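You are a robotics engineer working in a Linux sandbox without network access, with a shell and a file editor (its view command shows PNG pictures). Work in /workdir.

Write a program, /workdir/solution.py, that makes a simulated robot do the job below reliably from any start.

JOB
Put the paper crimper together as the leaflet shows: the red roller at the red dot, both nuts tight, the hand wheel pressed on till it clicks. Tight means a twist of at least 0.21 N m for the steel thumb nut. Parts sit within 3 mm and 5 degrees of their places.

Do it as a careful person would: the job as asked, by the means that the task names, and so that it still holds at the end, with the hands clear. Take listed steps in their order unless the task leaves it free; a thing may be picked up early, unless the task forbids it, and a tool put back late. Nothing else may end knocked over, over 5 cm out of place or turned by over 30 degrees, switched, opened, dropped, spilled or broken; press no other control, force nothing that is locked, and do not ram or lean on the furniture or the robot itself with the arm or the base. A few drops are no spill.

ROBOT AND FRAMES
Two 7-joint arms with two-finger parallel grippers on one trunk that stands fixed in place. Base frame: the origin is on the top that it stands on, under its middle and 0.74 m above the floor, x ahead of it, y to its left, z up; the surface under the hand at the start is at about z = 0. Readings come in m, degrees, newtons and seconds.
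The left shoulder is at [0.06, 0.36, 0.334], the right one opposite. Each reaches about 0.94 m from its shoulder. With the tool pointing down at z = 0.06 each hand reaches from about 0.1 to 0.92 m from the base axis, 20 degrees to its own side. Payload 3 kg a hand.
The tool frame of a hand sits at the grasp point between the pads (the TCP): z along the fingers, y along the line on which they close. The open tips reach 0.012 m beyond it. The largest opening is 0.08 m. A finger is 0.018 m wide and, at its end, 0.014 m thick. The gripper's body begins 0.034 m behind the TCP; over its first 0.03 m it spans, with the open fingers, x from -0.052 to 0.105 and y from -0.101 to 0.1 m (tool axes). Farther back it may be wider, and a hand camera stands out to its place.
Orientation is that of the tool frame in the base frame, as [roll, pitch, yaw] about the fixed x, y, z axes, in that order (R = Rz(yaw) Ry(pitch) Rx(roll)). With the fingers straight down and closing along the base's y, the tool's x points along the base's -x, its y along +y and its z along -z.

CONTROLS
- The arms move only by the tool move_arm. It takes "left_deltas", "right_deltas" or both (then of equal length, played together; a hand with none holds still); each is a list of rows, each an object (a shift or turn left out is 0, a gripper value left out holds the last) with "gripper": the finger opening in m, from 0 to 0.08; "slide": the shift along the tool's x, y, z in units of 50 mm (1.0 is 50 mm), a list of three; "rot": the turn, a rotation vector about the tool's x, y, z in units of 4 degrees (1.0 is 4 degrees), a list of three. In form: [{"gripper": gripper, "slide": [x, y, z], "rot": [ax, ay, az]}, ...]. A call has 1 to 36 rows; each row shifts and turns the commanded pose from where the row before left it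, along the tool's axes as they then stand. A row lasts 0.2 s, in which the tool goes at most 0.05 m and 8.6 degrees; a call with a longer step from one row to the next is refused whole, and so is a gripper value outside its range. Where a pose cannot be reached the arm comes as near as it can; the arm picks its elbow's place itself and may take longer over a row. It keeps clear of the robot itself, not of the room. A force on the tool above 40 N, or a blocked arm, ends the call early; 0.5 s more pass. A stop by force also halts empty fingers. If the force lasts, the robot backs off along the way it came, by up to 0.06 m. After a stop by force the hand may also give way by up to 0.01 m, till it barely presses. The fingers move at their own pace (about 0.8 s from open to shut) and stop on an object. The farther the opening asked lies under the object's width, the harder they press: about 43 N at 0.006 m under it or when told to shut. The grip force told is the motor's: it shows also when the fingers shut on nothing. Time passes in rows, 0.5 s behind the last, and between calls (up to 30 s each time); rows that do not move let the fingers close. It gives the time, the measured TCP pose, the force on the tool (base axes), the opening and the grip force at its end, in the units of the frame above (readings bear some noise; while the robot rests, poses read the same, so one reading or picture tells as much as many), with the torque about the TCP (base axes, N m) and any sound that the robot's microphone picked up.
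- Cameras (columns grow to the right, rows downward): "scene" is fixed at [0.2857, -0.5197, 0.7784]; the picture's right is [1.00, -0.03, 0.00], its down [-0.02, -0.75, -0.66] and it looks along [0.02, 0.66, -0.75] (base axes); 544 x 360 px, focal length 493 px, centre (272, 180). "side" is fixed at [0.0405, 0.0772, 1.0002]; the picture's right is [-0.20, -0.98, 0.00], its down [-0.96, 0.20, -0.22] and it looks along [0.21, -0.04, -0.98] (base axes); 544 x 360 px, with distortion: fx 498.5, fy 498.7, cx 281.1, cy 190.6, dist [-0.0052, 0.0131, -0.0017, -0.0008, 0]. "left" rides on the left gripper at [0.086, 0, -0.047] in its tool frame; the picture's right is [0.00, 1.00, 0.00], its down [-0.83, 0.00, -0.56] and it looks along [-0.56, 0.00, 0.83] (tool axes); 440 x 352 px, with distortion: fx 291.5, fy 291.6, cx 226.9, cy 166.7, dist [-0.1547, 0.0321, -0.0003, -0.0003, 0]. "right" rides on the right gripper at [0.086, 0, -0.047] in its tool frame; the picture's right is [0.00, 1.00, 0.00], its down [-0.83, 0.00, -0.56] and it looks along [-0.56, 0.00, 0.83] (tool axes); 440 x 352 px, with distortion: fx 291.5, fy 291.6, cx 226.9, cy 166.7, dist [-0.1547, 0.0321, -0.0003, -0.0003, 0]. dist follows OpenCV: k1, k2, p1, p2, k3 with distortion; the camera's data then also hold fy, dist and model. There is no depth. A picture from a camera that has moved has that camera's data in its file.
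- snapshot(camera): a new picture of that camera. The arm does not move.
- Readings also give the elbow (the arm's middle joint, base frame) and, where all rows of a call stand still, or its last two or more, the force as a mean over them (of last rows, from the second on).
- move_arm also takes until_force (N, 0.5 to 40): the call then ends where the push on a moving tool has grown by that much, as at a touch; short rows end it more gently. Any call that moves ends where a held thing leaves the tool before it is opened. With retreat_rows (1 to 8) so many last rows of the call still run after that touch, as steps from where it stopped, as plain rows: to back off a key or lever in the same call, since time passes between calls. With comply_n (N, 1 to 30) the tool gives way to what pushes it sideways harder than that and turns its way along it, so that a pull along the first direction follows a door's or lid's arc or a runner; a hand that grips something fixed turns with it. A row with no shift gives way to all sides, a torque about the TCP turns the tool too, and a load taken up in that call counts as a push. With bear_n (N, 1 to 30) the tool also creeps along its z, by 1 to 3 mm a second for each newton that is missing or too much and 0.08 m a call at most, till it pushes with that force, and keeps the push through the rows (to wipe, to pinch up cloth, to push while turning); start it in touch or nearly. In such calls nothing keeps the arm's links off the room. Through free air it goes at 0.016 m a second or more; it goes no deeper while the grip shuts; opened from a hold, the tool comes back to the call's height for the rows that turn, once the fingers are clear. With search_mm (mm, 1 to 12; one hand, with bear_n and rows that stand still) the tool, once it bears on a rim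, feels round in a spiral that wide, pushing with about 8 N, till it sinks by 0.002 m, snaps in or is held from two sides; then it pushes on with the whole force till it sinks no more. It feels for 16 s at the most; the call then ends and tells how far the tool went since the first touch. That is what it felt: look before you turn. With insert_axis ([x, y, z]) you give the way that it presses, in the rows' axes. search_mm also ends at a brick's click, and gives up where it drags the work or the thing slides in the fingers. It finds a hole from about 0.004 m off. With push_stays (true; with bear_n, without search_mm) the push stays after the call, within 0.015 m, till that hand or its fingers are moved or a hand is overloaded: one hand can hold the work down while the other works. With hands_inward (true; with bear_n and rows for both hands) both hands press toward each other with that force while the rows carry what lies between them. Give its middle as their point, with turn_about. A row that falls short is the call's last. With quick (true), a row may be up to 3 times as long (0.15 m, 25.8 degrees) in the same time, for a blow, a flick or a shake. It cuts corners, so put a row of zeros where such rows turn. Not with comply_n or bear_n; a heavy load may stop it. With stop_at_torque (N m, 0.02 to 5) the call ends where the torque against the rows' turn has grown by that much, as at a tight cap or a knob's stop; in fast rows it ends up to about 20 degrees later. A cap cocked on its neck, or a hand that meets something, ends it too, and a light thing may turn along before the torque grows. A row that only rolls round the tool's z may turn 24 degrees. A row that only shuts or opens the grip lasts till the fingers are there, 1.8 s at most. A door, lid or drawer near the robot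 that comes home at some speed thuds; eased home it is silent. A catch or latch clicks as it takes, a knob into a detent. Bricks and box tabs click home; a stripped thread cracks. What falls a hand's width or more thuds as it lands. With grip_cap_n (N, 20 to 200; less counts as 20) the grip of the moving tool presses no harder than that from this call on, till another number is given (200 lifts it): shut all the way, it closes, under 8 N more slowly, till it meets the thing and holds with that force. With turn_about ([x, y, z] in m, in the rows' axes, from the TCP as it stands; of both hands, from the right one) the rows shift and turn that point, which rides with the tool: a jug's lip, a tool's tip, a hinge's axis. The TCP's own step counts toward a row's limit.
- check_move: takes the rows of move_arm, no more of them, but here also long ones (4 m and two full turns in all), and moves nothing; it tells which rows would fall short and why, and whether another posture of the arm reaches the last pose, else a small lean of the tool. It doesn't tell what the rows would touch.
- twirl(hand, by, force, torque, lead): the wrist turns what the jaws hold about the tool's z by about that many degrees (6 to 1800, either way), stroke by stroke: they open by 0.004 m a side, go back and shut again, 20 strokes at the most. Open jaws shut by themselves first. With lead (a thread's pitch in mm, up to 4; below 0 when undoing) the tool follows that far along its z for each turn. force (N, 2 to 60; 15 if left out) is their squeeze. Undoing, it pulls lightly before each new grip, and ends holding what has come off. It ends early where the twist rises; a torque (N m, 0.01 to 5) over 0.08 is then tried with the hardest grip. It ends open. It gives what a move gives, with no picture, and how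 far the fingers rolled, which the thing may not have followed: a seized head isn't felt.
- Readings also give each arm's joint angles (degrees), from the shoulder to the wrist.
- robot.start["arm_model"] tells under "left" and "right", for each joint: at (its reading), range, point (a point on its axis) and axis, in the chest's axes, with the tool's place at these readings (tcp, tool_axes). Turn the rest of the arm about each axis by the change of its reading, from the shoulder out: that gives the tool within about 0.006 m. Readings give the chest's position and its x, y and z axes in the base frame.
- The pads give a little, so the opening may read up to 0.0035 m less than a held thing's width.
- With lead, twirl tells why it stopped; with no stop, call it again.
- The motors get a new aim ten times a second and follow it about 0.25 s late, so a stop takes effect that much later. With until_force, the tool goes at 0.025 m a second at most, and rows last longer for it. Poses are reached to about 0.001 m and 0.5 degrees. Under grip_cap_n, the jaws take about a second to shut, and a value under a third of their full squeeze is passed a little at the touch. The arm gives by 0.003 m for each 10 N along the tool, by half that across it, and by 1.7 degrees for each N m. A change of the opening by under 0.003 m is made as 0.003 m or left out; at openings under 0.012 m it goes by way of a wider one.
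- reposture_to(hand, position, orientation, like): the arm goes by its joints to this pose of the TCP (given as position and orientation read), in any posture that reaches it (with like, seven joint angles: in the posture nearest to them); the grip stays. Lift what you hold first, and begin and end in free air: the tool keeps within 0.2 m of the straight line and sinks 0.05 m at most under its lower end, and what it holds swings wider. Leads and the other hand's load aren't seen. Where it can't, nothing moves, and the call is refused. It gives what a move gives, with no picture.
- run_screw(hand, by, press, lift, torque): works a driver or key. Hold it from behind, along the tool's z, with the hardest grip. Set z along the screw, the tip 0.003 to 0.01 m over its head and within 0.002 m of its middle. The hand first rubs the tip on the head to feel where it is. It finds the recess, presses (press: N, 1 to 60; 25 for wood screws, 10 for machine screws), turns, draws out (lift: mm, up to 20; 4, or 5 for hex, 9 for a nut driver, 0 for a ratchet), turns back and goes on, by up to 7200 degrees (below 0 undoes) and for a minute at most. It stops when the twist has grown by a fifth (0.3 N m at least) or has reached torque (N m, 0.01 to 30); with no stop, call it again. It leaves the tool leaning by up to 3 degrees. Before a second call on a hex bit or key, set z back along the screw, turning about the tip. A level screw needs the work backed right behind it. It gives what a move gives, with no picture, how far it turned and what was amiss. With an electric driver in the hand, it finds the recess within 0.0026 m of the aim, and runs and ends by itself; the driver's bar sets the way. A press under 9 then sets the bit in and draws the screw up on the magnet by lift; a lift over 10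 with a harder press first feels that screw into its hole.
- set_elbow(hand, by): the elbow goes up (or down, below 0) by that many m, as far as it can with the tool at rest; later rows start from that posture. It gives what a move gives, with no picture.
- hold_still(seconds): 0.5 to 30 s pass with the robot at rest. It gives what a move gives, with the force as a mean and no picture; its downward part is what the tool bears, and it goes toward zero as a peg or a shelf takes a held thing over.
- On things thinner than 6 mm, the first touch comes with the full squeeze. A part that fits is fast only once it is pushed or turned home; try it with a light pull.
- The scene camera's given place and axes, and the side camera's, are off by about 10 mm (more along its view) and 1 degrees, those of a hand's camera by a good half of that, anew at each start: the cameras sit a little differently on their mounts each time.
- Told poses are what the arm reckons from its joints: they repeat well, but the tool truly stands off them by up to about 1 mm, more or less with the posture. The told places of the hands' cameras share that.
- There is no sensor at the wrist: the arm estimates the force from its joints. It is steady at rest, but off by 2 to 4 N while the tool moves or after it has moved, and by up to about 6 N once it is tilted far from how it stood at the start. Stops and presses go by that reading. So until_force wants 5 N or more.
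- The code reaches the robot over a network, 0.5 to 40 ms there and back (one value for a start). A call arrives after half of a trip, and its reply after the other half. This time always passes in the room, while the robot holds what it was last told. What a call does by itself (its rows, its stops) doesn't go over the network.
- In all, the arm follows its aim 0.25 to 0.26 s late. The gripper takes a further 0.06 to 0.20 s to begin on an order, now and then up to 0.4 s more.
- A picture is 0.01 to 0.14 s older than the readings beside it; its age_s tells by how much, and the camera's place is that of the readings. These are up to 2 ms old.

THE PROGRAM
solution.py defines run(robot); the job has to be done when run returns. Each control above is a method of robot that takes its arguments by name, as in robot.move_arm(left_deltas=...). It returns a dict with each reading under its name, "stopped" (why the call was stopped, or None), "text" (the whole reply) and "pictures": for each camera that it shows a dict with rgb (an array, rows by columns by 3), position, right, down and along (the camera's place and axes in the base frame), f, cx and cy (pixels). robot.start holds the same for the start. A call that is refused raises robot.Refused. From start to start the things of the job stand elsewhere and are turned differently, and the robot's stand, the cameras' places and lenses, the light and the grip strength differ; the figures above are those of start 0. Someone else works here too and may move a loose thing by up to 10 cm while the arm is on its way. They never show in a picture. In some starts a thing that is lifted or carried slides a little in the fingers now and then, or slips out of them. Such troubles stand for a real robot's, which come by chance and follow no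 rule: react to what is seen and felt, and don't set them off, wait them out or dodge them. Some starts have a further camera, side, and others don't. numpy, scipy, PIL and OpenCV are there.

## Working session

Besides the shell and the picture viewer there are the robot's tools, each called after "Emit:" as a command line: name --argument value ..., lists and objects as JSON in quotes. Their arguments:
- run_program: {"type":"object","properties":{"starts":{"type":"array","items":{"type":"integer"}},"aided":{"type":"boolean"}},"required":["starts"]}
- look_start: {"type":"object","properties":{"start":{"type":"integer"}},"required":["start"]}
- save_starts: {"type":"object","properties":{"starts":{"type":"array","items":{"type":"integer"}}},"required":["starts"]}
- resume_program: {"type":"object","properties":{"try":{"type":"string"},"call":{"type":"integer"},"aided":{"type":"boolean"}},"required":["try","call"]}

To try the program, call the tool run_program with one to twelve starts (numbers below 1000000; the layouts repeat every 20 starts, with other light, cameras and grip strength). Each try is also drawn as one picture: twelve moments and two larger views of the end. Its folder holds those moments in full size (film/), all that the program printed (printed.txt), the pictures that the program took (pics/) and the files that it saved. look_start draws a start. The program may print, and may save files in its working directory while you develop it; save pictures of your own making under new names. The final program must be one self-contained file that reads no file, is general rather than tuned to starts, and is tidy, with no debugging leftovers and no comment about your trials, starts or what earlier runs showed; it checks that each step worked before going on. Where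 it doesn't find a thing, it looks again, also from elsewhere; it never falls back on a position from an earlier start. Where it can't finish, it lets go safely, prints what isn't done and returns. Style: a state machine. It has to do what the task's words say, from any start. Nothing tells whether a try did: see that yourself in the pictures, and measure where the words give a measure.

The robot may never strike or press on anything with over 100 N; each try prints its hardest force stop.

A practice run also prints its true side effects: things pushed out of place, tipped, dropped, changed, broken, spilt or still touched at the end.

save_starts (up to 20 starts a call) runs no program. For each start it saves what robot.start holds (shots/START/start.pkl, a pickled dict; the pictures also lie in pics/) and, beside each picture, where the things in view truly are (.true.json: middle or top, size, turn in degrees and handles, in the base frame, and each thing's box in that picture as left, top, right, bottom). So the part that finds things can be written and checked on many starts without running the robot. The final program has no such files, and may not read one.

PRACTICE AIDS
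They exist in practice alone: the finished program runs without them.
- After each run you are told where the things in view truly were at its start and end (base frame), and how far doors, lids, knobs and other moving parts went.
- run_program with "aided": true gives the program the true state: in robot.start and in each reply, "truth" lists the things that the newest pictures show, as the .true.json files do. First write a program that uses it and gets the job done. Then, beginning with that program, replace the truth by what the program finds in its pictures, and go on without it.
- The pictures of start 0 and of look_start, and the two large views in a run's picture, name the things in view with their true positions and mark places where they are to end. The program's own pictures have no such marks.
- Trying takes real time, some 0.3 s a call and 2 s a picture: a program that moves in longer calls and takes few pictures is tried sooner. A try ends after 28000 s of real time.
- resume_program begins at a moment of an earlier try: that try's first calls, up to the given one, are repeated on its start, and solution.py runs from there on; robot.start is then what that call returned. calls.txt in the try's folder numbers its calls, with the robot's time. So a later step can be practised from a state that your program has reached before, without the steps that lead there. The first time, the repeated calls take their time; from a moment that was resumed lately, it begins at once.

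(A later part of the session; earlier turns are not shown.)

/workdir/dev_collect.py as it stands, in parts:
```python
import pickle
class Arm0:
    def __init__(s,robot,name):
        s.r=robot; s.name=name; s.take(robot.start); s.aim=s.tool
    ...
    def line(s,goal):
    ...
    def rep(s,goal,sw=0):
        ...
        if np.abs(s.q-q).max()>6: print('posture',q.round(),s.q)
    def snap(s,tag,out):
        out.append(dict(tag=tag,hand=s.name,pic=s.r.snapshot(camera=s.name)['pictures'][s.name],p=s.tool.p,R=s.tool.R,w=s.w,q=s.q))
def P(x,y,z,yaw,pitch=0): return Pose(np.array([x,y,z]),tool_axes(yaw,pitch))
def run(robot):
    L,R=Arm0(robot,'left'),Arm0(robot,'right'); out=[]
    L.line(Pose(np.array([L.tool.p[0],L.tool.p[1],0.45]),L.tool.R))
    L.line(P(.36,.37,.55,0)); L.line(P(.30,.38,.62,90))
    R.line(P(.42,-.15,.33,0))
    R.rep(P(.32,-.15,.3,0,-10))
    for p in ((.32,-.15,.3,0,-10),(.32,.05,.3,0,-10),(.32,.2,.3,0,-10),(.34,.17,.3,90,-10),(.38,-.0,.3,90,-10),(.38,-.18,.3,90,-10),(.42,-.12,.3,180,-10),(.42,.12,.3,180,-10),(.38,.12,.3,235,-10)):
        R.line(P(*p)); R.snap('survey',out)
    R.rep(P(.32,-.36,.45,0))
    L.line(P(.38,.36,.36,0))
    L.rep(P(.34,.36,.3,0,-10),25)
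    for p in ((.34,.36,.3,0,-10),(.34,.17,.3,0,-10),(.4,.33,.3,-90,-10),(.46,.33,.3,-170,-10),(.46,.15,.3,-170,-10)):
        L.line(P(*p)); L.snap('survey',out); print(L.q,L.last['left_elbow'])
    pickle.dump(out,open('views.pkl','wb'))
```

View /workdir/v/m.png

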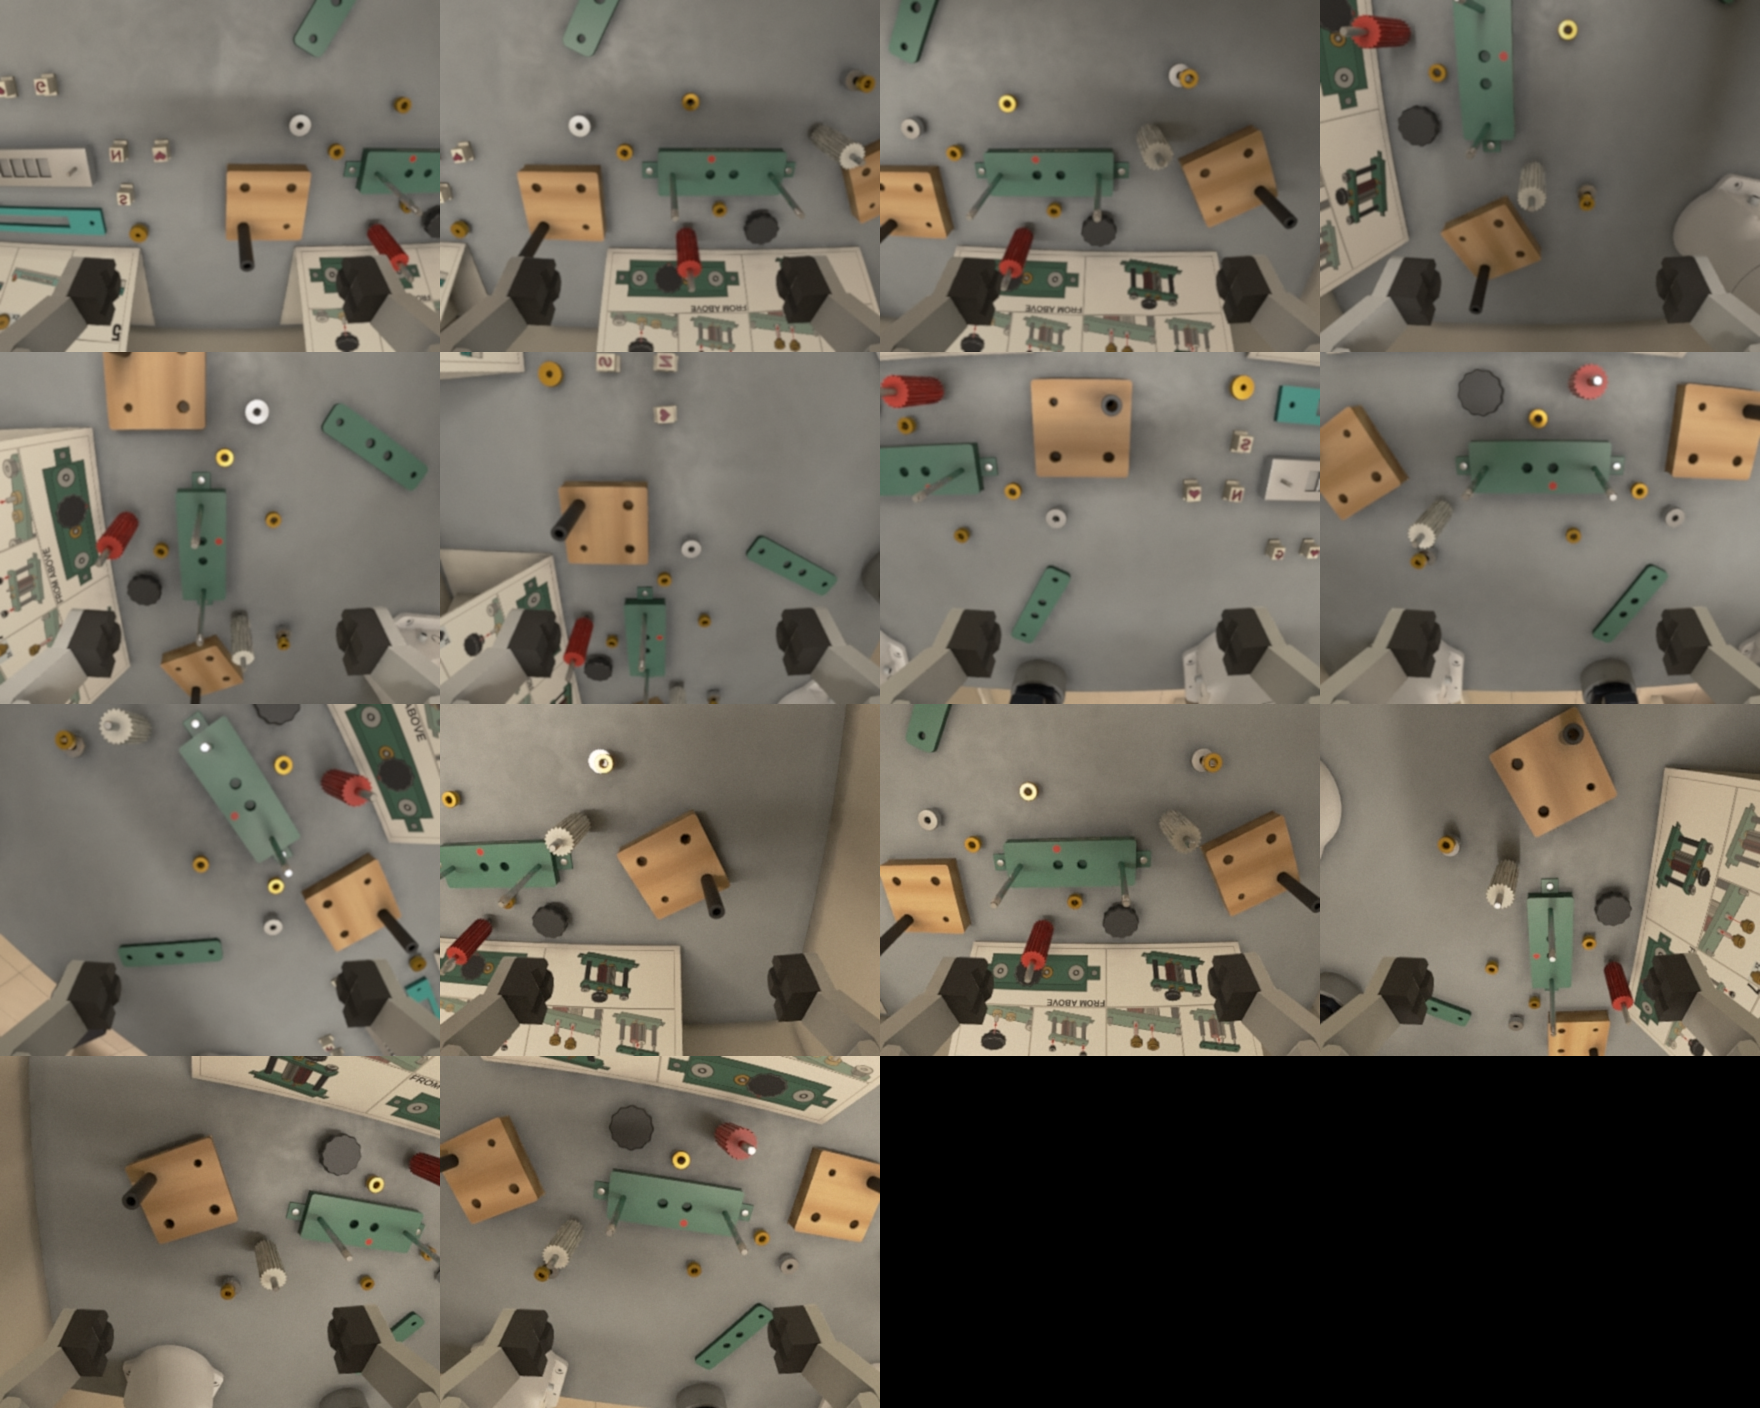

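```bash
cd /workdir; python3 - <<'E'
s=open('dev_collect.py').read()
s=s.replace("    R.rep(P(.32,-.36,.45,0))\n","""    seen={}
    for x in TR:
        for t in x: seen[(t['name'],tuple(t['centre']))]=t
    parts=[t for t in seen.values() if t['name'] in ('brass bush','steel thumb nut') or (t['tilt'] and 'roller' in t['name'])]
    parts.sort(key=lambda t:-t['centre'][1])
    rp=[t for t in parts if math.hypot(t['centre'][0]-.06,t['centre'][1]+.36)<0.72 and math.hypot(t['centre'][0]-.06,t['centre'][1]+.36)>0.3 and t['centre'][0]>0.17]
    R.line(P(.36,.05,.22,170))
    for yaw,pp in ((150,rp),(20,rp[::-1])):
        for t in pp:
            R.line(P(min(t['centre'][0],0.5),t['centre'][1],.16,yaw)); R.snap('close',out)
    R.line(P(.35,.0,.3,0))
    R.rep(P(.32,-.36,.45,0))
""")
s=s.replace("; print(L.q,L.last['left_elbow'])","")
s=s.replace("    def snap(s,tag,out):\n        out.append(dict(tag=tag,hand=s.name,pic=s.r.snapshot(camera=s.name)['pictures'][s.name]","    def snap(s,tag,out):\n        r=s.r.snapshot(camera=s.name); TR.append(r['truth'] if isinstance(r['truth'],list) else r['truth']['things'])\n        out.append(dict(tag=tag,truth=TR[-1],hand=s.name,pic=r['pictures'][s.name]")
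s=s.replace("import pickle\n","import pickle\nTR=[]\n")
open('dev_collect.py','w').write(s)
E
cat src/00_head.py src/40_kin.py dev_collect.py > solution.py
```

```text
(no output)
```

Emit:
run_program --starts '[6]' --aided true

```text
start 6: the program ran to its end; ended at 64 s after 58 calls; force stops 0; side effects: none; picture: runs/010_start6/film.png
truly, at the start (base frame, m): brass bush middle [0.339, 0.073, 0.026], turned -96.0 degrees; brass bush middle [0.325, 0.216, 0.008], turned 31.0 degrees; spacer sleeve middle [0.42, 0.324, 0.066], turned -87.0 degrees; idle roller middle [0.493, 0.354, 0.055], turned -18.0 degrees; brass bush middle [0.202, -0.097, 0.008], turned -28.0 degrees; brass bush middle [0.328, 0.013, 0.026], turned -115.0 degrees; spacer sleeve middle [0.335, -0.202, 0.066], turned -89.0 degrees; drive roller middle [0.397, 0.003, 0.062], turned -90.0 degrees; bearing plate middle [0.17, 0.092, 0.005], turned 33.0 degrees; steel thumb nut middle [0.197, 0.24, 0.009], turned -135.0 degrees; steel thumb nut middle [0.314, -0.061, 0.009], turned -125.0 degrees; hand wheel middle [0.421, 0.17, 0.014], turned -165.0 degrees; paper crimper leaflet middle [0.582, 0.067, 0.133], turned -88.0 degrees; parts block middle [0.391, 0.291, 0.022], turned -87.0 degrees; parts block middle [0.304, -0.171, 0.022], turned -89.0 degrees
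truly, at the end (base frame, m): brass bush middle [0.339, 0.073, 0.026], turned -96.0 degrees; brass bush middle [0.325, 0.216, 0.008], turned 31.0 degrees; spacer sleeve middle [0.42, 0.324, 0.066], turned -87.0 degrees; idle roller middle [0.493, 0.354, 0.055], turned -18.0 degrees; brass bush middle [0.202, -0.097, 0.008], turned -28.0 degrees; brass bush middle [0.328, 0.013, 0.026], turned -115.0 degrees; spacer sleeve middle [0.335, -0.202, 0.066], turned -89.0 degrees; drive roller middle [0.397, 0.003, 0.062], turned -90.0 degrees; bearing plate middle [0.17, 0.092, 0.005], turned 33.0 degrees; steel thumb nut middle [0.197, 0.24, 0.009], turned -135.0 degrees; steel thumb nut middle [0.314, -0.061, 0.009], turned -125.0 degrees; hand wheel middle [0.421, 0.17, 0.014], turned -165.0 degrees; paper crimper leaflet middle [0.582, 0.067, 0.133], turned -88.0 degrees; parts block middle [0.391, 0.291, 0.022], turned -87.0 degrees; letter n tile middle [0.328, -0.34, 0.013], turned -93.0 degrees; letter s tile middle [0.393, -0.34, 0.013], turned -93.0 degrees
short right [0.197 0.24  0.16 ] (np.float64(0.007561745830163809), 0.5478815615269739) [ 65.9  23.3  11.3 113.7  -6.2  43.6 -69.8]
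short right [0.197 0.24  0.16 ] (np.float64(0.0034669871646719236), 0.49999963445851003) [ 57.9  25.3  19.9 112.6 -12.4  43.9  64.7]
```

Emit:
run_program --starts '[0,1,2,4,7,9,11,12,13,15,16,17]' --aided true

```text
start 0: the program ran to its end; ended at 65 s after 58 calls; force stops 0; side effects: none; picture: runs/011_start0/film.png
truly, at the start (base frame, m): brass bush middle [0.299, 0.037, 0.026], turned 121.0 degrees; brass bush middle [0.245, 0.252, 0.008], turned -53.0 degrees; spacer sleeve middle [0.403, 0.319, 0.066], turned -89.0 degrees; idle roller middle [0.392, 0.102, 0.055], turned 166.0 degrees; brass bush middle [0.139, 0.121, 0.008], turned -125.0 degrees; brass bush middle [0.312, 0.104, 0.026], turned 16.0 degrees; spacer sleeve middle [0.356, -0.188, 0.066], turned -91.0 degrees; drive roller middle [0.324, -0.067, 0.062], turned -95.0 degrees; bearing plate middle [0.136, -0.014, 0.005], turned -123.0 degrees; steel thumb nut middle [0.255, 0.141, 0.009], turned -146.0 degrees; steel thumb nut middle [0.236, -0.04, 0.009], turned 131.0 degrees; hand wheel middle [0.391, 0.013, 0.014], turned -32.0 degrees; paper crimper leaflet middle [0.544, 0.085, 0.133], turned -91.0 degrees; parts block middle [0.372, 0.288, 0.022], turned -89.0 degrees; parts block middle [0.326, -0.157, 0.022], turned -91.0 degrees; brass thumb nut middle [0.408, -0.33, 0.009], turned 90.0 degrees
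truly, at the end (base frame, m): brass bush middle [0.299, 0.037, 0.026], turned 121.0 degrees; brass bush middle [0.245, 0.252, 0.008], turned -53.0 degrees; spacer sleeve middle [0.403, 0.319, 0.066], turned -89.0 degrees; idle roller middle [0.392, 0.102, 0.055], turned 166.0 degrees; brass bush middle [0.139, 0.121, 0.008], turned -125.0 degrees; brass bush middle [0.312, 0.104, 0.026], turned 16.0 degrees; spacer sleeve middle [0.356, -0.188, 0.066], turned -91.0 degrees; drive roller middle [0.324, -0.067, 0.062], turned -95.0 degrees; bearing plate middle [0.136, -0.014, 0.005], turned -123.0 degrees; steel thumb nut middle [0.255, 0.141, 0.009], turned -146.0 degrees; steel thumb nut middle [0.236, -0.04, 0.009], turned 131.0 degrees; hand wheel middle [0.391, 0.013, 0.014], turned -32.0 degrees; paper crimper leaflet middle [0.544, 0.085, 0.133], turned -91.0 degrees; parts block middle [0.372, 0.288, 0.022], turned -89.0 degrees; letter s tile middle [0.343, -0.34, 0.013], turned -93.0 degrees; parts block middle [0.326, -0.157, 0.022], turned -91.0 degrees

start 1: the program ran to its end; ended at 71 s after 62 calls; force stops 0; side effects: none; picture: runs/011_start1/film.png
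truly, at the start (base frame, m): brass bush middle [0.378, -0.003, 0.008], turned -138.0 degrees; brass bush middle [0.281, 0.294, 0.026], turned -114.0 degrees; spacer sleeve middle [0.429, 0.414, 0.066], turned -63.0 degrees; idle roller middle [0.353, 0.253, 0.055], turned -15.0 degrees; brass bush middle [0.313, 0.08, 0.008], turned 52.0 degrees; brass bush middle [0.466, 0.127, 0.008], turned 35.0 degrees; spacer sleeve middle [0.486, -0.125, 0.066], turned -91.0 degrees; drive roller middle [0.505, 0.08, 0.062], turned 88.0 degrees; bearing plate middle [0.18, -0.016, 0.005], turned -29.0 degrees; steel thumb nut middle [0.279, 0.287, 0.009], turned 23.0 degrees; steel thumb nut middle [0.341, -0.057, 0.009], turned 97.0 degrees; hand wheel middle [0.495, 0.191, 0.014], turned -9.0 degrees; parts block middle [0.415, 0.372, 0.022], turned -63.0 degrees; parts block middle [0.455, -0.094, 0.022], turned -91.0 degrees; paper crimper leaflet middle [0.642, 0.167, 0.133], turned -91.0 degrees; brass thumb nut middle [0.508, -0.28, 0.009], turned 90.0 degrees
truly, at the end (base frame, m): brass bush middle [0.378, -0.003, 0.008], turned -138.0 degrees; brass bush middle [0.281, 0.294, 0.026], turned -114.0 degrees; spacer sleeve middle [0.429, 0.414, 0.066], turned -63.0 degrees; idle roller middle [0.353, 0.253, 0.055], turned -15.0 degrees; brass bush middle [0.313, 0.08, 0.008], turned 52.0 degrees; brass bush middle [0.466, 0.127, 0.008], turned 35.0 degrees; spacer sleeve middle [0.486, -0.125, 0.066], turned -91.0 degrees; drive roller middle [0.505, 0.08, 0.062], turned 88.0 degrees; bearing plate middle [0.18, -0.016, 0.005], turned -29.0 degrees; steel thumb nut middle [0.279, 0.287, 0.009], turned 23.0 degrees; steel thumb nut middle [0.341, -0.057, 0.009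], turned 97.0 degrees; hand wheel middle [0.495, 0.191, 0.014], turned -9.0 degrees; paper crimper leaflet middle [0.642, 0.167, 0.133], turned -91.0 degrees; parts block middle [0.415, 0.372, 0.022], turned -63.0 degrees; parts block middle [0.455, -0.094, 0.022], turned -91.0 degrees; letter g tile middle [0.288, -0.375, 0.013], turned -90.0 degrees

start 2: the program ran to its end; ended at 68 s after 58 calls; force stops 0; side effects: none; picture: runs/011_start2/film.png
truly, at the start (base frame, m): brass bush middle [0.294, 0.239, 0.008], turned -37.0 degrees; brass bush middle [0.311, 0.343, 0.008], turned -34.0 degrees; spacer sleeve middle [0.463, 0.335, 0.066], turned -73.0 degrees; idle roller middle [0.481, 0.276, 0.061], turned -73.0 degrees; brass bush middle [0.558, -0.193, 0.008], turned 5.0 degrees; brass bush middle [0.41, 0.109, 0.026], turned -33.0 degrees; spacer sleeve middle [0.476, -0.163, 0.066], turned -102.0 degrees; drive roller middle [0.489, -0.103, 0.068], turned -102.0 degrees; bearing plate middle [0.169, -0.02, 0.005], turned -156.0 degrees; steel thumb nut middle [0.472, 0.154, 0.009], turned -165.0 degrees; steel thumb nut middle [0.303, -0.048, 0.009], turned 103.0 degrees; hand wheel middle [0.494, 0.029, 0.014], turned 113.0 degrees; paper crimper leaflet middle [0.642, 0.076, 0.133], turned -90.0 degrees; parts block middle [0.443, 0.296, 0.022], turned -73.0 degrees; parts block middle [0.452, -0.127, 0.022], turned -102.0 degrees; brass thumb nut middle [0.508, -0.33, 0.009], turned 90.0 degrees
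truly, at the end (base frame, m): brass bush middle [0.294, 0.239, 0.008], turned -37.0 degrees; brass bush middle [0.311, 0.343, 0.008], turned -34.0 degrees; spacer sleeve middle [0.463, 0.335, 0.066], turned -73.0 degrees; idle roller middle [0.481, 0.276, 0.061], turned -73.0 degrees; brass bush middle [0.558, -0.193, 0.008], turned 5.0 degrees; brass bush middle [0.41, 0.109, 0.026], turned -33.0 degrees; spacer sleeve middle [0.476, -0.163, 0.066], turned -102.0 degrees; drive roller middle [0.489, -0.103, 0.068], turned -102.0 degrees; bearing plate middle [0.169, -0.02, 0.005], turned -156.0 degrees; steel thumb nut middle [0.472, 0.154, 0.009], turned -165.0 degrees; steel thumb nut middle [0.303, -0.048, 0.009], turned 103.0 degrees; hand wheel middle [0.494, 0.029, 0.014], turned 113.0 degrees; paper crimper leaflet middle [0.642, 0.076, 0.133], turned -90.0 degrees; parts block middle [0.443, 0.296, 0.022], turned -73.0 degrees; parts block middle [0.452, -0.127, 0.022], turned -102.0 degrees; letter n tile middle [0.378, -0.34, 0.013], turned -93.0 degrees

start 4: the program ran to its end; ended at 63 s after 58 calls; force stops 0; side effects: none; picture: runs/011_start4/film.png
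truly, at the start (base frame, m): brass bush middle [0.23, -0.013, 0.008], turned 151.0 degrees; brass bush middle [0.253, 0.044, 0.008], turned -15.0 degrees; spacer sleeve middle [0.497, 0.333, 0.066], turned -108.0 degrees; idle roller middle [0.363, 0.209, 0.055], turned 4.0 degrees; brass bush middle [0.34, 0.095, 0.008], turned 7.0 degrees; brass bush middle [0.39, 0.14, 0.026], turned 163.0 degrees; spacer sleeve middle [0.426, -0.165, 0.066], turned -74.0 degrees; drive roller middle [0.399, -0.025, 0.066], turned 76.0 degrees; bearing plate middle [0.255, 0.231, 0.005], turned 118.0 degrees; steel thumb nut middle [0.329, 0.367, 0.009], turned -8.0 degrees; steel thumb nut middle [0.318, 0.007, 0.009], turned -175.0 degrees; hand wheel middle [0.487, 0.048, 0.014], turned 132.0 degrees; paper crimper leaflet middle [0.649, 0.086, 0.133], turned -91.0 degrees; parts block middle [0.458, 0.314, 0.022], turned -108.0 degrees; parts block middle [0.388, -0.144, 0.022], turned -74.0 degrees
truly, at the end (base frame, m): brass bush middle [0.23, -0.013, 0.008], turned 151.0 degrees; brass bush middle [0.253, 0.044, 0.008], turned -15.0 degrees; spacer sleeve middle [0.497, 0.333, 0.066], turned -108.0 degrees; idle roller middle [0.363, 0.209, 0.055], turned 4.0 degrees; brass bush middle [0.34, 0.095, 0.008], turned 7.0 degrees; brass bush middle [0.39, 0.14, 0.026], turned 163.0 degrees; spacer sleeve middle [0.426, -0.165, 0.066], turned -74.0 degrees; drive roller middle [0.399, -0.025, 0.066], turned 76.0 degrees; bearing plate middle [0.255, 0.231, 0.005], turned 118.0 degrees; steel thumb nut middle [0.329, 0.367, 0.009], turned -8.0 degrees; steel thumb nut middle [0.318, 0.007, 0.009], turned -175.0 degrees; hand wheel middle [0.487, 0.048, 0.014], turned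 132.0 degrees; paper crimper leaflet middle [0.649, 0.086, 0.133], turned -91.0 degrees; parts block middle [0.458, 0.314, 0.022], turned -108.0 degrees; parts block middle [0.388, -0.144, 0.022], turned -74.0 degrees; letter n tile middle [0.378, -0.34, 0.013], turned -93.0 degrees

start 7: the program ran to its end; ended at 72 s after 66 calls; force stops 0; side effects: none; picture: runs/011_start7/film.png
truly, at the start (base frame, m): brass bush middle [0.307, 0.115, 0.008], turned 106.0 degrees; brass bush middle [0.31, 0.241, 0.008], turned 10.0 degrees; spacer sleeve middle [0.476, 0.311, 0.066], turned -91.0 degrees; idle roller middle [0.58, 0.37, 0.055], turned -168.0 degrees; brass bush middle [0.287, 0.177, 0.008], turned -121.0 degrees; brass bush middle [0.238, -0.084, 0.008], turned 175.0 degrees; spacer sleeve middle [0.452, -0.182, 0.066], turned -100.0 degrees; drive roller middle [0.487, -0.028, 0.015], turned -90.0 degrees; bearing plate middle [0.255, 0.306, 0.005], turned -102.0 degrees; steel thumb nut middle [0.334, 0.162, 0.009], turned 168.0 degrees; steel thumb nut middle [0.256, -0.038, 0.009], turned 58.0 degrees; hand wheel middle [0.488, 0.139, 0.014], turned -105.0 degrees; paper crimper leaflet middle [0.641, 0.07, 0.133], turned -89.0 degrees; parts block middle [0.427, -0.147, 0.022], turned -100.0 degrees; brass thumb nut middle [0.508, -0.33, 0.009], turned 90.0 degrees; parts block middle [0.444, 0.281, 0.022], turned -91.0 degrees
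truly, at the end (base frame, m): brass bush middle [0.307, 0.115, 0.008], turned 106.0 degrees; brass bush middle [0.31, 0.241, 0.008], turned 10.0 degrees; spacer sleeve middle [0.476, 0.311, 0.066], turned -91.0 degrees; idle roller middle [0.58, 0.37, 0.055], turned -168.0 degrees; brass bush middle [0.287, 0.177, 0.008], turned -121.0 degrees; brass bush middle [0.238, -0.084, 0.008], turned 175.0 degrees; spacer sleeve middle [0.452, -0.182, 0.066], turned -100.0 degrees; drive roller middle [0.487, -0.028, 0.015], turned -90.0 degrees; bearing plate middle [0.255, 0.306, 0.005], turned -102.0 degrees; steel thumb nut middle [0.334, 0.162, 0.009], turned 168.0 degrees; steel thumb nut middle [0.256, -0.038, 0.009], turned 58.0 degrees; hand wheel middle [0.488, 0.139, 0.014], turned -105.0 degrees; paper crimper leaflet middle [0.641, 0.07, 0.133], turned -89.0 degrees; parts block middle [0.444, 0.281, 0.022], turned -91.0 degrees; parts block middle [0.427, -0.147, 0.022], turned -100.0 degrees; letter n tile middle [0.378, -0.34, 0.013], turned -93.0 degrees
short right [0.31  0.241 0.16 ] (np.float64(0.0032155870381626863), 0.616865206009799) [ 60.9  29.3   7.3 104.1  -4.4  47.1 -80.1]

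start 9: the program ran to its end; ended at 77 s after 66 calls; force stops 0; side effects: none; picture: runs/011_start9/film.png
truly, at the start (base frame, m): brass bush middle [0.286, 0.323, 0.008], turned 129.0 degrees; brass bush middle [0.457, 0.019, 0.01], turned -60.0 degrees; spacer sleeve middle [0.417, 0.411, 0.066], turned -67.0 degrees; idle roller middle [0.491, 0.267, 0.055], turned -7.0 degrees; brass bush middle [0.407, 0.181, 0.026], turned 15.0 degrees; brass bush middle [0.3, -0.096, 0.018], turned -56.0 degrees; spacer sleeve middle [0.477, -0.079, 0.066], turned -88.0 degrees; drive roller middle [0.512, 0.091, 0.015], turned -11.0 degrees; bearing plate middle [0.284, -0.028, 0.005], turned 115.0 degrees; steel thumb nut middle [0.285, 0.253, 0.009], turned -106.0 degrees; steel thumb nut middle [0.412, 0.047, 0.009], turned 73.0 degrees; hand wheel middle [0.482, 0.137, 0.014], turned -147.0 degrees; paper crimper leaflet middle [0.639, 0.175, 0.133], turned -90.0 degrees; parts block middle [0.4, 0.371, 0.022], turned -67.0 degrees; parts block middle [0.444, -0.05, 0.022], turned -88.0 degrees; brass thumb nut middle [0.508, -0.23, 0.009], turned 90.0 degrees
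truly, at the end (base frame, m): brass bush middle [0.286, 0.323, 0.008], turned 129.0 degrees; brass bush middle [0.457, 0.019, 0.01], turned -60.0 degrees; spacer sleeve middle [0.417, 0.411, 0.066], turned -67.0 degrees; idle roller middle [0.491, 0.267, 0.055], turned -7.0 degrees; brass bush middle [0.407, 0.181, 0.026], turned 15.0 degrees; brass bush middle [0.3, -0.096, 0.018], turned -56.0 degrees; spacer sleeve middle [0.477, -0.079, 0.066], turned -88.0 degrees; drive roller middle [0.512, 0.091, 0.015], turned -11.0 degrees; bearing plate middle [0.284, -0.028, 0.005], turned 115.0 degrees; steel thumb nut middle [0.285, 0.253, 0.009], turned -106.0 degrees; steel thumb nut middle [0.412, 0.047, 0.009], turned 73.0 degrees; hand wheel middle [0.482, 0.137, 0.014], turned -147.0 degrees; paper crimper leaflet middle [0.639, 0.175, 0.133], turned -90.0 degrees; parts block middle [0.444, -0.05, 0.022], turned -88.0 degrees; parts block middle [0.4, 0.371, 0.022], turned -67.0 degrees; heart tile middle [0.288, -0.385, 0.013], turned -90.0 degrees
short right [0.285 0.253 0.16 ] (np.float64(0.02140957729615422), 0.22360677504513418) [-94.2 -30.4 160.3 104.1  13.4  47.7  39.4]
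short right [0.286 0.323 0.16 ] (np.float64(0.08212039941451821), 0.22360677504513418) [-94.2 -30.6 160.3 103.9  13.5  47.8  39.3]

start 11: the program ran to its end; ended at 65 s after 58 calls; force stops 0; side effects: none; picture: runs/011_start11/film.png
truly, at the start (base frame, m): brass bush middle [0.224, -0.009, 0.009], turned -123.0 degrees; brass bush middle [0.325, 0.34, 0.008], turned -160.0 degrees; spacer sleeve middle [0.461, 0.317, 0.066], turned -92.0 degrees; idle roller middle [0.556, 0.252, 0.055], turned -160.0 degrees; brass bush middle [0.261, -0.102, 0.008], turned 80.0 degrees; brass bush middle [0.35, -0.146, 0.008], turned 112.0 degrees; spacer sleeve middle [0.472, -0.165, 0.066], turned -107.0 degrees; drive roller middle [0.504, 0.074, 0.062], turned 81.0 degrees; bearing plate middle [0.352, 0.44, 0.005], turned 168.0 degrees; steel thumb nut middle [0.311, 0.08, 0.009], turned 88.0 degrees; steel thumb nut middle [0.224, 0.014, 0.009], turned -115.0 degrees; hand wheel middle [0.493, 0.16, 0.014], turned 177.0 degrees; parts block middle [0.429, 0.287, 0.022], turned -92.0 degrees; paper crimper leaflet middle [0.637, -0.008, 0.133], turned -90.0 degrees; parts block middle [0.451, -0.126, 0.022], turned -107.0 degrees; brass thumb nut middle [0.508, -0.33, 0.009], turned 90.0 degrees
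truly, at the end (base frame, m): brass bush middle [0.224, -0.009, 0.009], turned -123.0 degrees; brass bush middle [0.325, 0.34, 0.008], turned -160.0 degrees; spacer sleeve middle [0.461, 0.317, 0.066], turned -92.0 degrees; idle roller middle [0.556, 0.252, 0.055], turned -160.0 degrees; brass bush middle [0.261, -0.102, 0.008], turned 80.0 degrees; brass bush middle [0.35, -0.146, 0.008], turned 112.0 degrees; spacer sleeve middle [0.472, -0.165, 0.066], turned -107.0 degrees; drive roller middle [0.504, 0.074, 0.062], turned 81.0 degrees; bearing plate middle [0.352, 0.44, 0.005], turned 168.0 degrees; steel thumb nut middle [0.311, 0.08, 0.009], turned 88.0 degrees; steel thumb nut middle [0.224, 0.014, 0.009], turned -115.0 degrees; hand wheel middle [0.493, 0.16, 0.014], turned 177.0 degrees; paper crimper leaflet middle [0.637, -0.008, 0.133], turned -90.0 degrees; parts block middle [0.429, 0.287, 0.022], turned -92.0 degrees; parts block middle [0.451, -0.126, 0.022], turned -107.0 degrees; letter n tile middle [0.378, -0.34, 0.013], turned -93.0 degrees

start 12: the program ran to its end; ended at 69 s after 62 calls; force stops 0; side effects: none; picture: runs/011_start12/film.png
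truly, at the start (base frame, m): brass bush middle [0.36, 0.277, 0.008], turned 10.0 degrees; brass bush middle [0.283, 0.295, 0.008], turned -128.0 degrees; spacer sleeve middle [0.481, 0.358, 0.066], turned -81.0 degrees; idle roller middle [0.314, 0.119, 0.055], turned -112.0 degrees; brass bush middle [0.387, -0.202, 0.009], turned 3.0 degrees; brass bush middle [0.31, -0.108, 0.008], turned -100.0 degrees; spacer sleeve middle [0.486, -0.196, 0.066], turned -81.0 degrees; drive roller middle [0.496, -0.049, 0.062], turned -118.0 degrees; bearing plate middle [0.198, 0.031, 0.005], turned -103.0 degrees; steel thumb nut middle [0.317, 0.172, 0.009], turned -74.0 degrees; steel thumb nut middle [0.323, -0.178, 0.009], turned 8.0 degrees; hand wheel middle [0.484, 0.158, 0.014], turned -157.0 degrees; paper crimper leaflet middle [0.645, -0.001, 0.133], turned -89.0 degrees; parts block middle [0.455, 0.322, 0.022], turned -81.0 degrees; parts block middle [0.451, -0.171, 0.022], turned -81.0 degrees; brass thumb nut middle [0.508, -0.33, 0.009], turned 90.0 degrees
truly, at the end (base frame, m): brass bush middle [0.36, 0.277, 0.008], turned 10.0 degrees; brass bush middle [0.283, 0.295, 0.008], turned -128.0 degrees; spacer sleeve middle [0.481, 0.358, 0.066], turned -81.0 degrees; idle roller middle [0.314, 0.119, 0.055], turned -112.0 degrees; brass bush middle [0.387, -0.202, 0.009], turned 3.0 degrees; brass bush middle [0.31, -0.108, 0.008], turned -100.0 degrees; spacer sleeve middle [0.486, -0.196, 0.066], turned -81.0 degrees; drive roller middle [0.496, -0.049, 0.062], turned -118.0 degrees; bearing plate middle [0.198, 0.031, 0.005], turned -103.0 degrees; steel thumb nut middle [0.317, 0.172, 0.009], turned -74.0 degrees; steel thumb nut middle [0.323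, -0.178, 0.009], turned 8.0 degrees; hand wheel middle [0.484, 0.158, 0.014], turned -157.0 degrees; paper crimper leaflet middle [0.645, -0.001, 0.133], turned -89.0 degrees; parts block middle [0.455, 0.322, 0.022], turned -81.0 degrees; parts block middle [0.451, -0.171, 0.022], turned -81.0 degrees; letter n tile middle [0.378, -0.34, 0.013], turned -93.0 degrees
short right [0.36  0.277 0.16 ] (np.float64(0.0032403703492039568), 0.5101068618507347) [ 35.7  44.8  37.2  88.  -30.   57.8  60.8]

start 13: the program ran to its end; ended at 65 s after 58 calls; force stops 0; side effects: none; picture: runs/011_start13/film.png
truly, at the start (base frame, m): brass bush middle [0.261, 0.245, 0.026], turned -126.0 degrees; brass bush middle [0.36, 0.375, 0.008], turned 134.0 degrees; spacer sleeve middle [0.461, 0.367, 0.066], turned -100.0 degrees; idle roller middle [0.391, 0.315, 0.061], turned -154.0 degrees; brass bush middle [0.224, 0.112, 0.008], turned -31.0 degrees; brass bush middle [0.337, -0.16, 0.008], turned -20.0 degrees; spacer sleeve middle [0.501, -0.13, 0.066], turned -89.0 degrees; drive roller middle [0.512, 0.026, 0.062], turned 166.0 degrees; bearing plate middle [0.28, 0.038, 0.005], turned 130.0 degrees; steel thumb nut middle [0.265, 0.251, 0.009], turned -150.0 degrees; steel thumb nut middle [0.314, -0.104, 0.009], turned 113.0 degrees; hand wheel middle [0.491, 0.122, 0.014], turned 124.0 degrees; parts block middle [0.425, 0.342, 0.022], turned -100.0 degrees; paper crimper leaflet middle [0.648, 0.133, 0.133], turned -91.0 degrees; parts block middle [0.469, -0.1, 0.022], turned -89.0 degrees; brass thumb nut middle [0.508, -0.28, 0.009], turned 90.0 degrees
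truly, at the end (base frame, m): brass bush middle [0.261, 0.245, 0.026], turned -126.0 degrees; brass bush middle [0.36, 0.375, 0.008], turned 134.0 degrees; spacer sleeve middle [0.461, 0.367, 0.066], turned -100.0 degrees; idle roller middle [0.391, 0.315, 0.061], turned -154.0 degrees; brass bush middle [0.224, 0.112, 0.008], turned -31.0 degrees; brass bush middle [0.337, -0.16, 0.008], turned -20.0 degrees; spacer sleeve middle [0.501, -0.13, 0.066], turned -89.0 degrees; drive roller middle [0.512, 0.026, 0.062], turned 166.0 degrees; bearing plate middle [0.28, 0.038, 0.005], turned 130.0 degrees; steel thumb nut middle [0.265, 0.251, 0.009], turned -150.0 degrees; steel thumb nut middle [0.314, -0.104, 0.009], turned 113.0 degrees; hand wheel middle [0.491, 0.122, 0.014], turned 124.0 degrees; paper crimper leaflet middle [0.648, 0.133, 0.133], turned -91.0 degrees; parts block middle [0.425, 0.342, 0.022], turned -100.0 degrees; parts block middle [0.469, -0.1, 0.022], turned -89.0 degrees; letter g tile middle [0.288, -0.375, 0.013], turned -90.0 degrees

start 15: the program ran to its end; ended at 73 s after 62 calls; force stops 0; side effects: none; picture: runs/011_start15/film.png
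truly, at the start (base frame, m): brass bush middle [0.183, 0.08, 0.008], turned -61.0 degrees; brass bush middle [0.494, 0.243, 0.008], turned 102.0 degrees; spacer sleeve middle [0.377, 0.362, 0.066], turned -77.0 degrees; idle roller middle [0.391, 0.302, 0.061], turned -77.0 degrees; brass bush middle [0.335, -0.071, 0.008], turned -28.0 degrees; brass bush middle [0.276, 0.008, 0.018], turned 41.0 degrees; spacer sleeve middle [0.468, -0.085, 0.066], turned -87.0 degrees; drive roller middle [0.569, -0.033, 0.015], turned -87.0 degrees; bearing plate middle [0.226, 0.013, 0.005], turned -18.0 degrees; steel thumb nut middle [0.204, 0.225, 0.009], turned 3.0 degrees; steel thumb nut middle [0.48, 0.064, 0.009], turned -16.0 degrees; hand wheel middle [0.478, 0.158, 0.014], turned -75.0 degrees; parts block middle [0.354, 0.325, 0.022], turned -77.0 degrees; paper crimper leaflet middle [0.638, 0.248, 0.133], turned -93.0 degrees; parts block middle [0.436, -0.056, 0.022], turned -87.0 degrees
truly, at the end (base frame, m): brass bush middle [0.183, 0.08, 0.008], turned -61.0 degrees; brass bush middle [0.494, 0.243, 0.008], turned 102.0 degrees; spacer sleeve middle [0.377, 0.362, 0.066], turned -77.0 degrees; idle roller middle [0.391, 0.302, 0.061], turned -77.0 degrees; brass bush middle [0.335, -0.071, 0.008], turned -28.0 degrees; brass bush middle [0.276, 0.008, 0.018], turned 41.0 degrees; spacer sleeve middle [0.468, -0.085, 0.066], turned -87.0 degrees; drive roller middle [0.569, -0.033, 0.015], turned -87.0 degrees; bearing plate middle [0.226, 0.013, 0.005], turned -18.0 degrees; steel thumb nut middle [0.204, 0.225, 0.009], turned 3.0 degrees; steel thumb nut middle [0.48, 0.064, 0.009], turned -16.0 degrees; hand wheel middle [0.478, 0.158, 0.014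], turned -75.0 degrees; paper crimper leaflet middle [0.638, 0.248, 0.133], turned -93.0 degrees; parts block middle [0.354, 0.325, 0.022], turned -77.0 degrees; parts block middle [0.436, -0.056, 0.022], turned -87.0 degrees; letter g tile middle [0.288, -0.375, 0.013], turned -90.0 degrees
short right [0.204 0.225 0.16 ] (np.float64(0.003328663395418643), 0.4472134138610021) [ 57.4  23.1  19.6 115.9 -10.7  42.9  63.2]

start 16: the program ran to its end; ended at 65 s after 58 calls; force stops 0; side effects: none; picture: runs/011_start16/film.png
truly, at the start (base frame, m): brass bush middle [0.321, 0.415, 0.008], turned -6.0 degrees; brass bush middle [0.248, 0.114, 0.008], turned 39.0 degrees; spacer sleeve middle [0.429, 0.366, 0.066], turned -90.0 degrees; idle roller middle [0.262, 0.313, 0.055], turned -39.0 degrees; brass bush middle [0.235, -0.078, 0.026], turned -126.0 degrees; brass bush middle [0.296, 0.009, 0.008], turned 1.0 degrees; spacer sleeve middle [0.37, -0.151, 0.066], turned -111.0 degrees; drive roller middle [0.451, 0.021, 0.062], turned 172.0 degrees; bearing plate middle [0.181, 0.163, 0.005], turned 120.0 degrees; steel thumb nut middle [0.415, 0.237, 0.009], turned 49.0 degrees; steel thumb nut middle [0.232, -0.089, 0.009], turned 145.0 degrees; hand wheel middle [0.441, 0.171, 0.014], turned -82.0 degrees; paper crimper leaflet middle [0.589, 0.134, 0.133], turned -89.0 degrees; parts block middle [0.398, 0.335, 0.022], turned -90.0 degrees
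truly, at the end (base frame, m): brass bush middle [0.321, 0.415, 0.008], turned -6.0 degrees; brass bush middle [0.248, 0.114, 0.008], turned 39.0 degrees; spacer sleeve middle [0.429, 0.366, 0.066], turned -90.0 degrees; idle roller middle [0.262, 0.313, 0.055], turned -39.0 degrees; brass bush middle [0.235, -0.078, 0.026], turned -126.0 degrees; brass bush middle [0.296, 0.009, 0.008], turned 1.0 degrees; spacer sleeve middle [0.37, -0.151, 0.066], turned -111.0 degrees; drive roller middle [0.451, 0.021, 0.062], turned 172.0 degrees; bearing plate middle [0.181, 0.163, 0.005], turned 120.0 degrees; steel thumb nut middle [0.415, 0.237, 0.009], turned 49.0 degrees; steel thumb nut middle [0.232, -0.089, 0.009], turned 145.0 degrees; hand wheel middle [0.441, 0.171, 0.014], turned -82.0 degrees; paper crimper leaflet middle [0.589, 0.134, 0.133], turned -89.0 degrees; parts block middle [0.398, 0.335, 0.022], turned -90.0 degrees; parts block middle [0.352, -0.111, 0.022], turned -111.0 degrees; letter n tile middle [0.328, -0.29, 0.013], turned -93.0 degrees
short right [0.415 0.237 0.16 ] (np.float64(0.0032155870381626716), 0.33174133243607573) [ 55.6  36.4   4.6  92.   -3.3  51.8 -89. ]

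start 17: the program ran to its end; ended at 70 s after 62 calls; force stops 0; side effects: none; picture: runs/011_start17/film.png
truly, at the start (base frame, m): brass bush middle [0.239, 0.182, 0.008], turned -110.0 degrees; brass bush middle [0.334, 0.092, 0.01], turned 94.0 degrees; spacer sleeve middle [0.483, 0.322, 0.066], turned -95.0 degrees; idle roller middle [0.461, 0.121, 0.055], turned 90.0 degrees; brass bush middle [0.412, -0.071, 0.008], turned -18.0 degrees; brass bush middle [0.462, 0.166, 0.008], turned -42.0 degrees; spacer sleeve middle [0.469, -0.163, 0.066], turned -83.0 degrees; drive roller middle [0.431, -0.237, 0.062], turned 158.0 degrees; bearing plate middle [0.185, 0.109, 0.005], turned -13.0 degrees; steel thumb nut middle [0.327, 0.231, 0.009], turned -130.0 degrees; steel thumb nut middle [0.338, -0.049, 0.009], turned 163.0 degrees; hand wheel middle [0.491, 0.012, 0.014], turned -166.0 degrees; parts block middle [0.449, 0.294, 0.022], turned -95.0 degrees; paper crimper leaflet middle [0.637, 0.061, 0.133], turned -91.0 degrees; parts block middle [0.434, -0.135, 0.022], turned -83.0 degrees; brass thumb nut middle [0.508, -0.33, 0.009], turned 90.0 degrees
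truly, at the end (base frame, m): brass bush middle [0.239, 0.182, 0.008], turned -110.0 degrees; brass bush middle [0.334, 0.092, 0.01], turned 94.0 degrees; spacer sleeve middle [0.483, 0.322, 0.066], turned -95.0 degrees; idle roller middle [0.461, 0.121, 0.055], turned 90.0 degrees; brass bush middle [0.412, -0.071, 0.008], turned -18.0 degrees; brass bush middle [0.462, 0.166, 0.008], turned -42.0 degrees; spacer sleeve middle [0.469, -0.163, 0.066], turned -83.0 degrees; drive roller middle [0.431, -0.237, 0.062], turned 158.0 degrees; bearing plate middle [0.185, 0.109, 0.005], turned -13.0 degrees; steel thumb nut middle [0.327, 0.231, 0.009], turned -130.0 degrees; steel thumb nut middle [0.338, -0.049, 0.009], turned 163.0 degrees; hand wheel middle [0.491, 0.012, 0.014], turned -166.0 degrees; paper crimper leaflet middle [0.637, 0.061, 0.133], turned -91.0 degrees; parts block middle [0.449, 0.294, 0.022], turned -95.0 degrees; parts block middle [0.434, -0.135, 0.022], turned -83.0 degrees; letter n tile middle [0.378, -0.34, 0.013], turned -93.0 degrees
```

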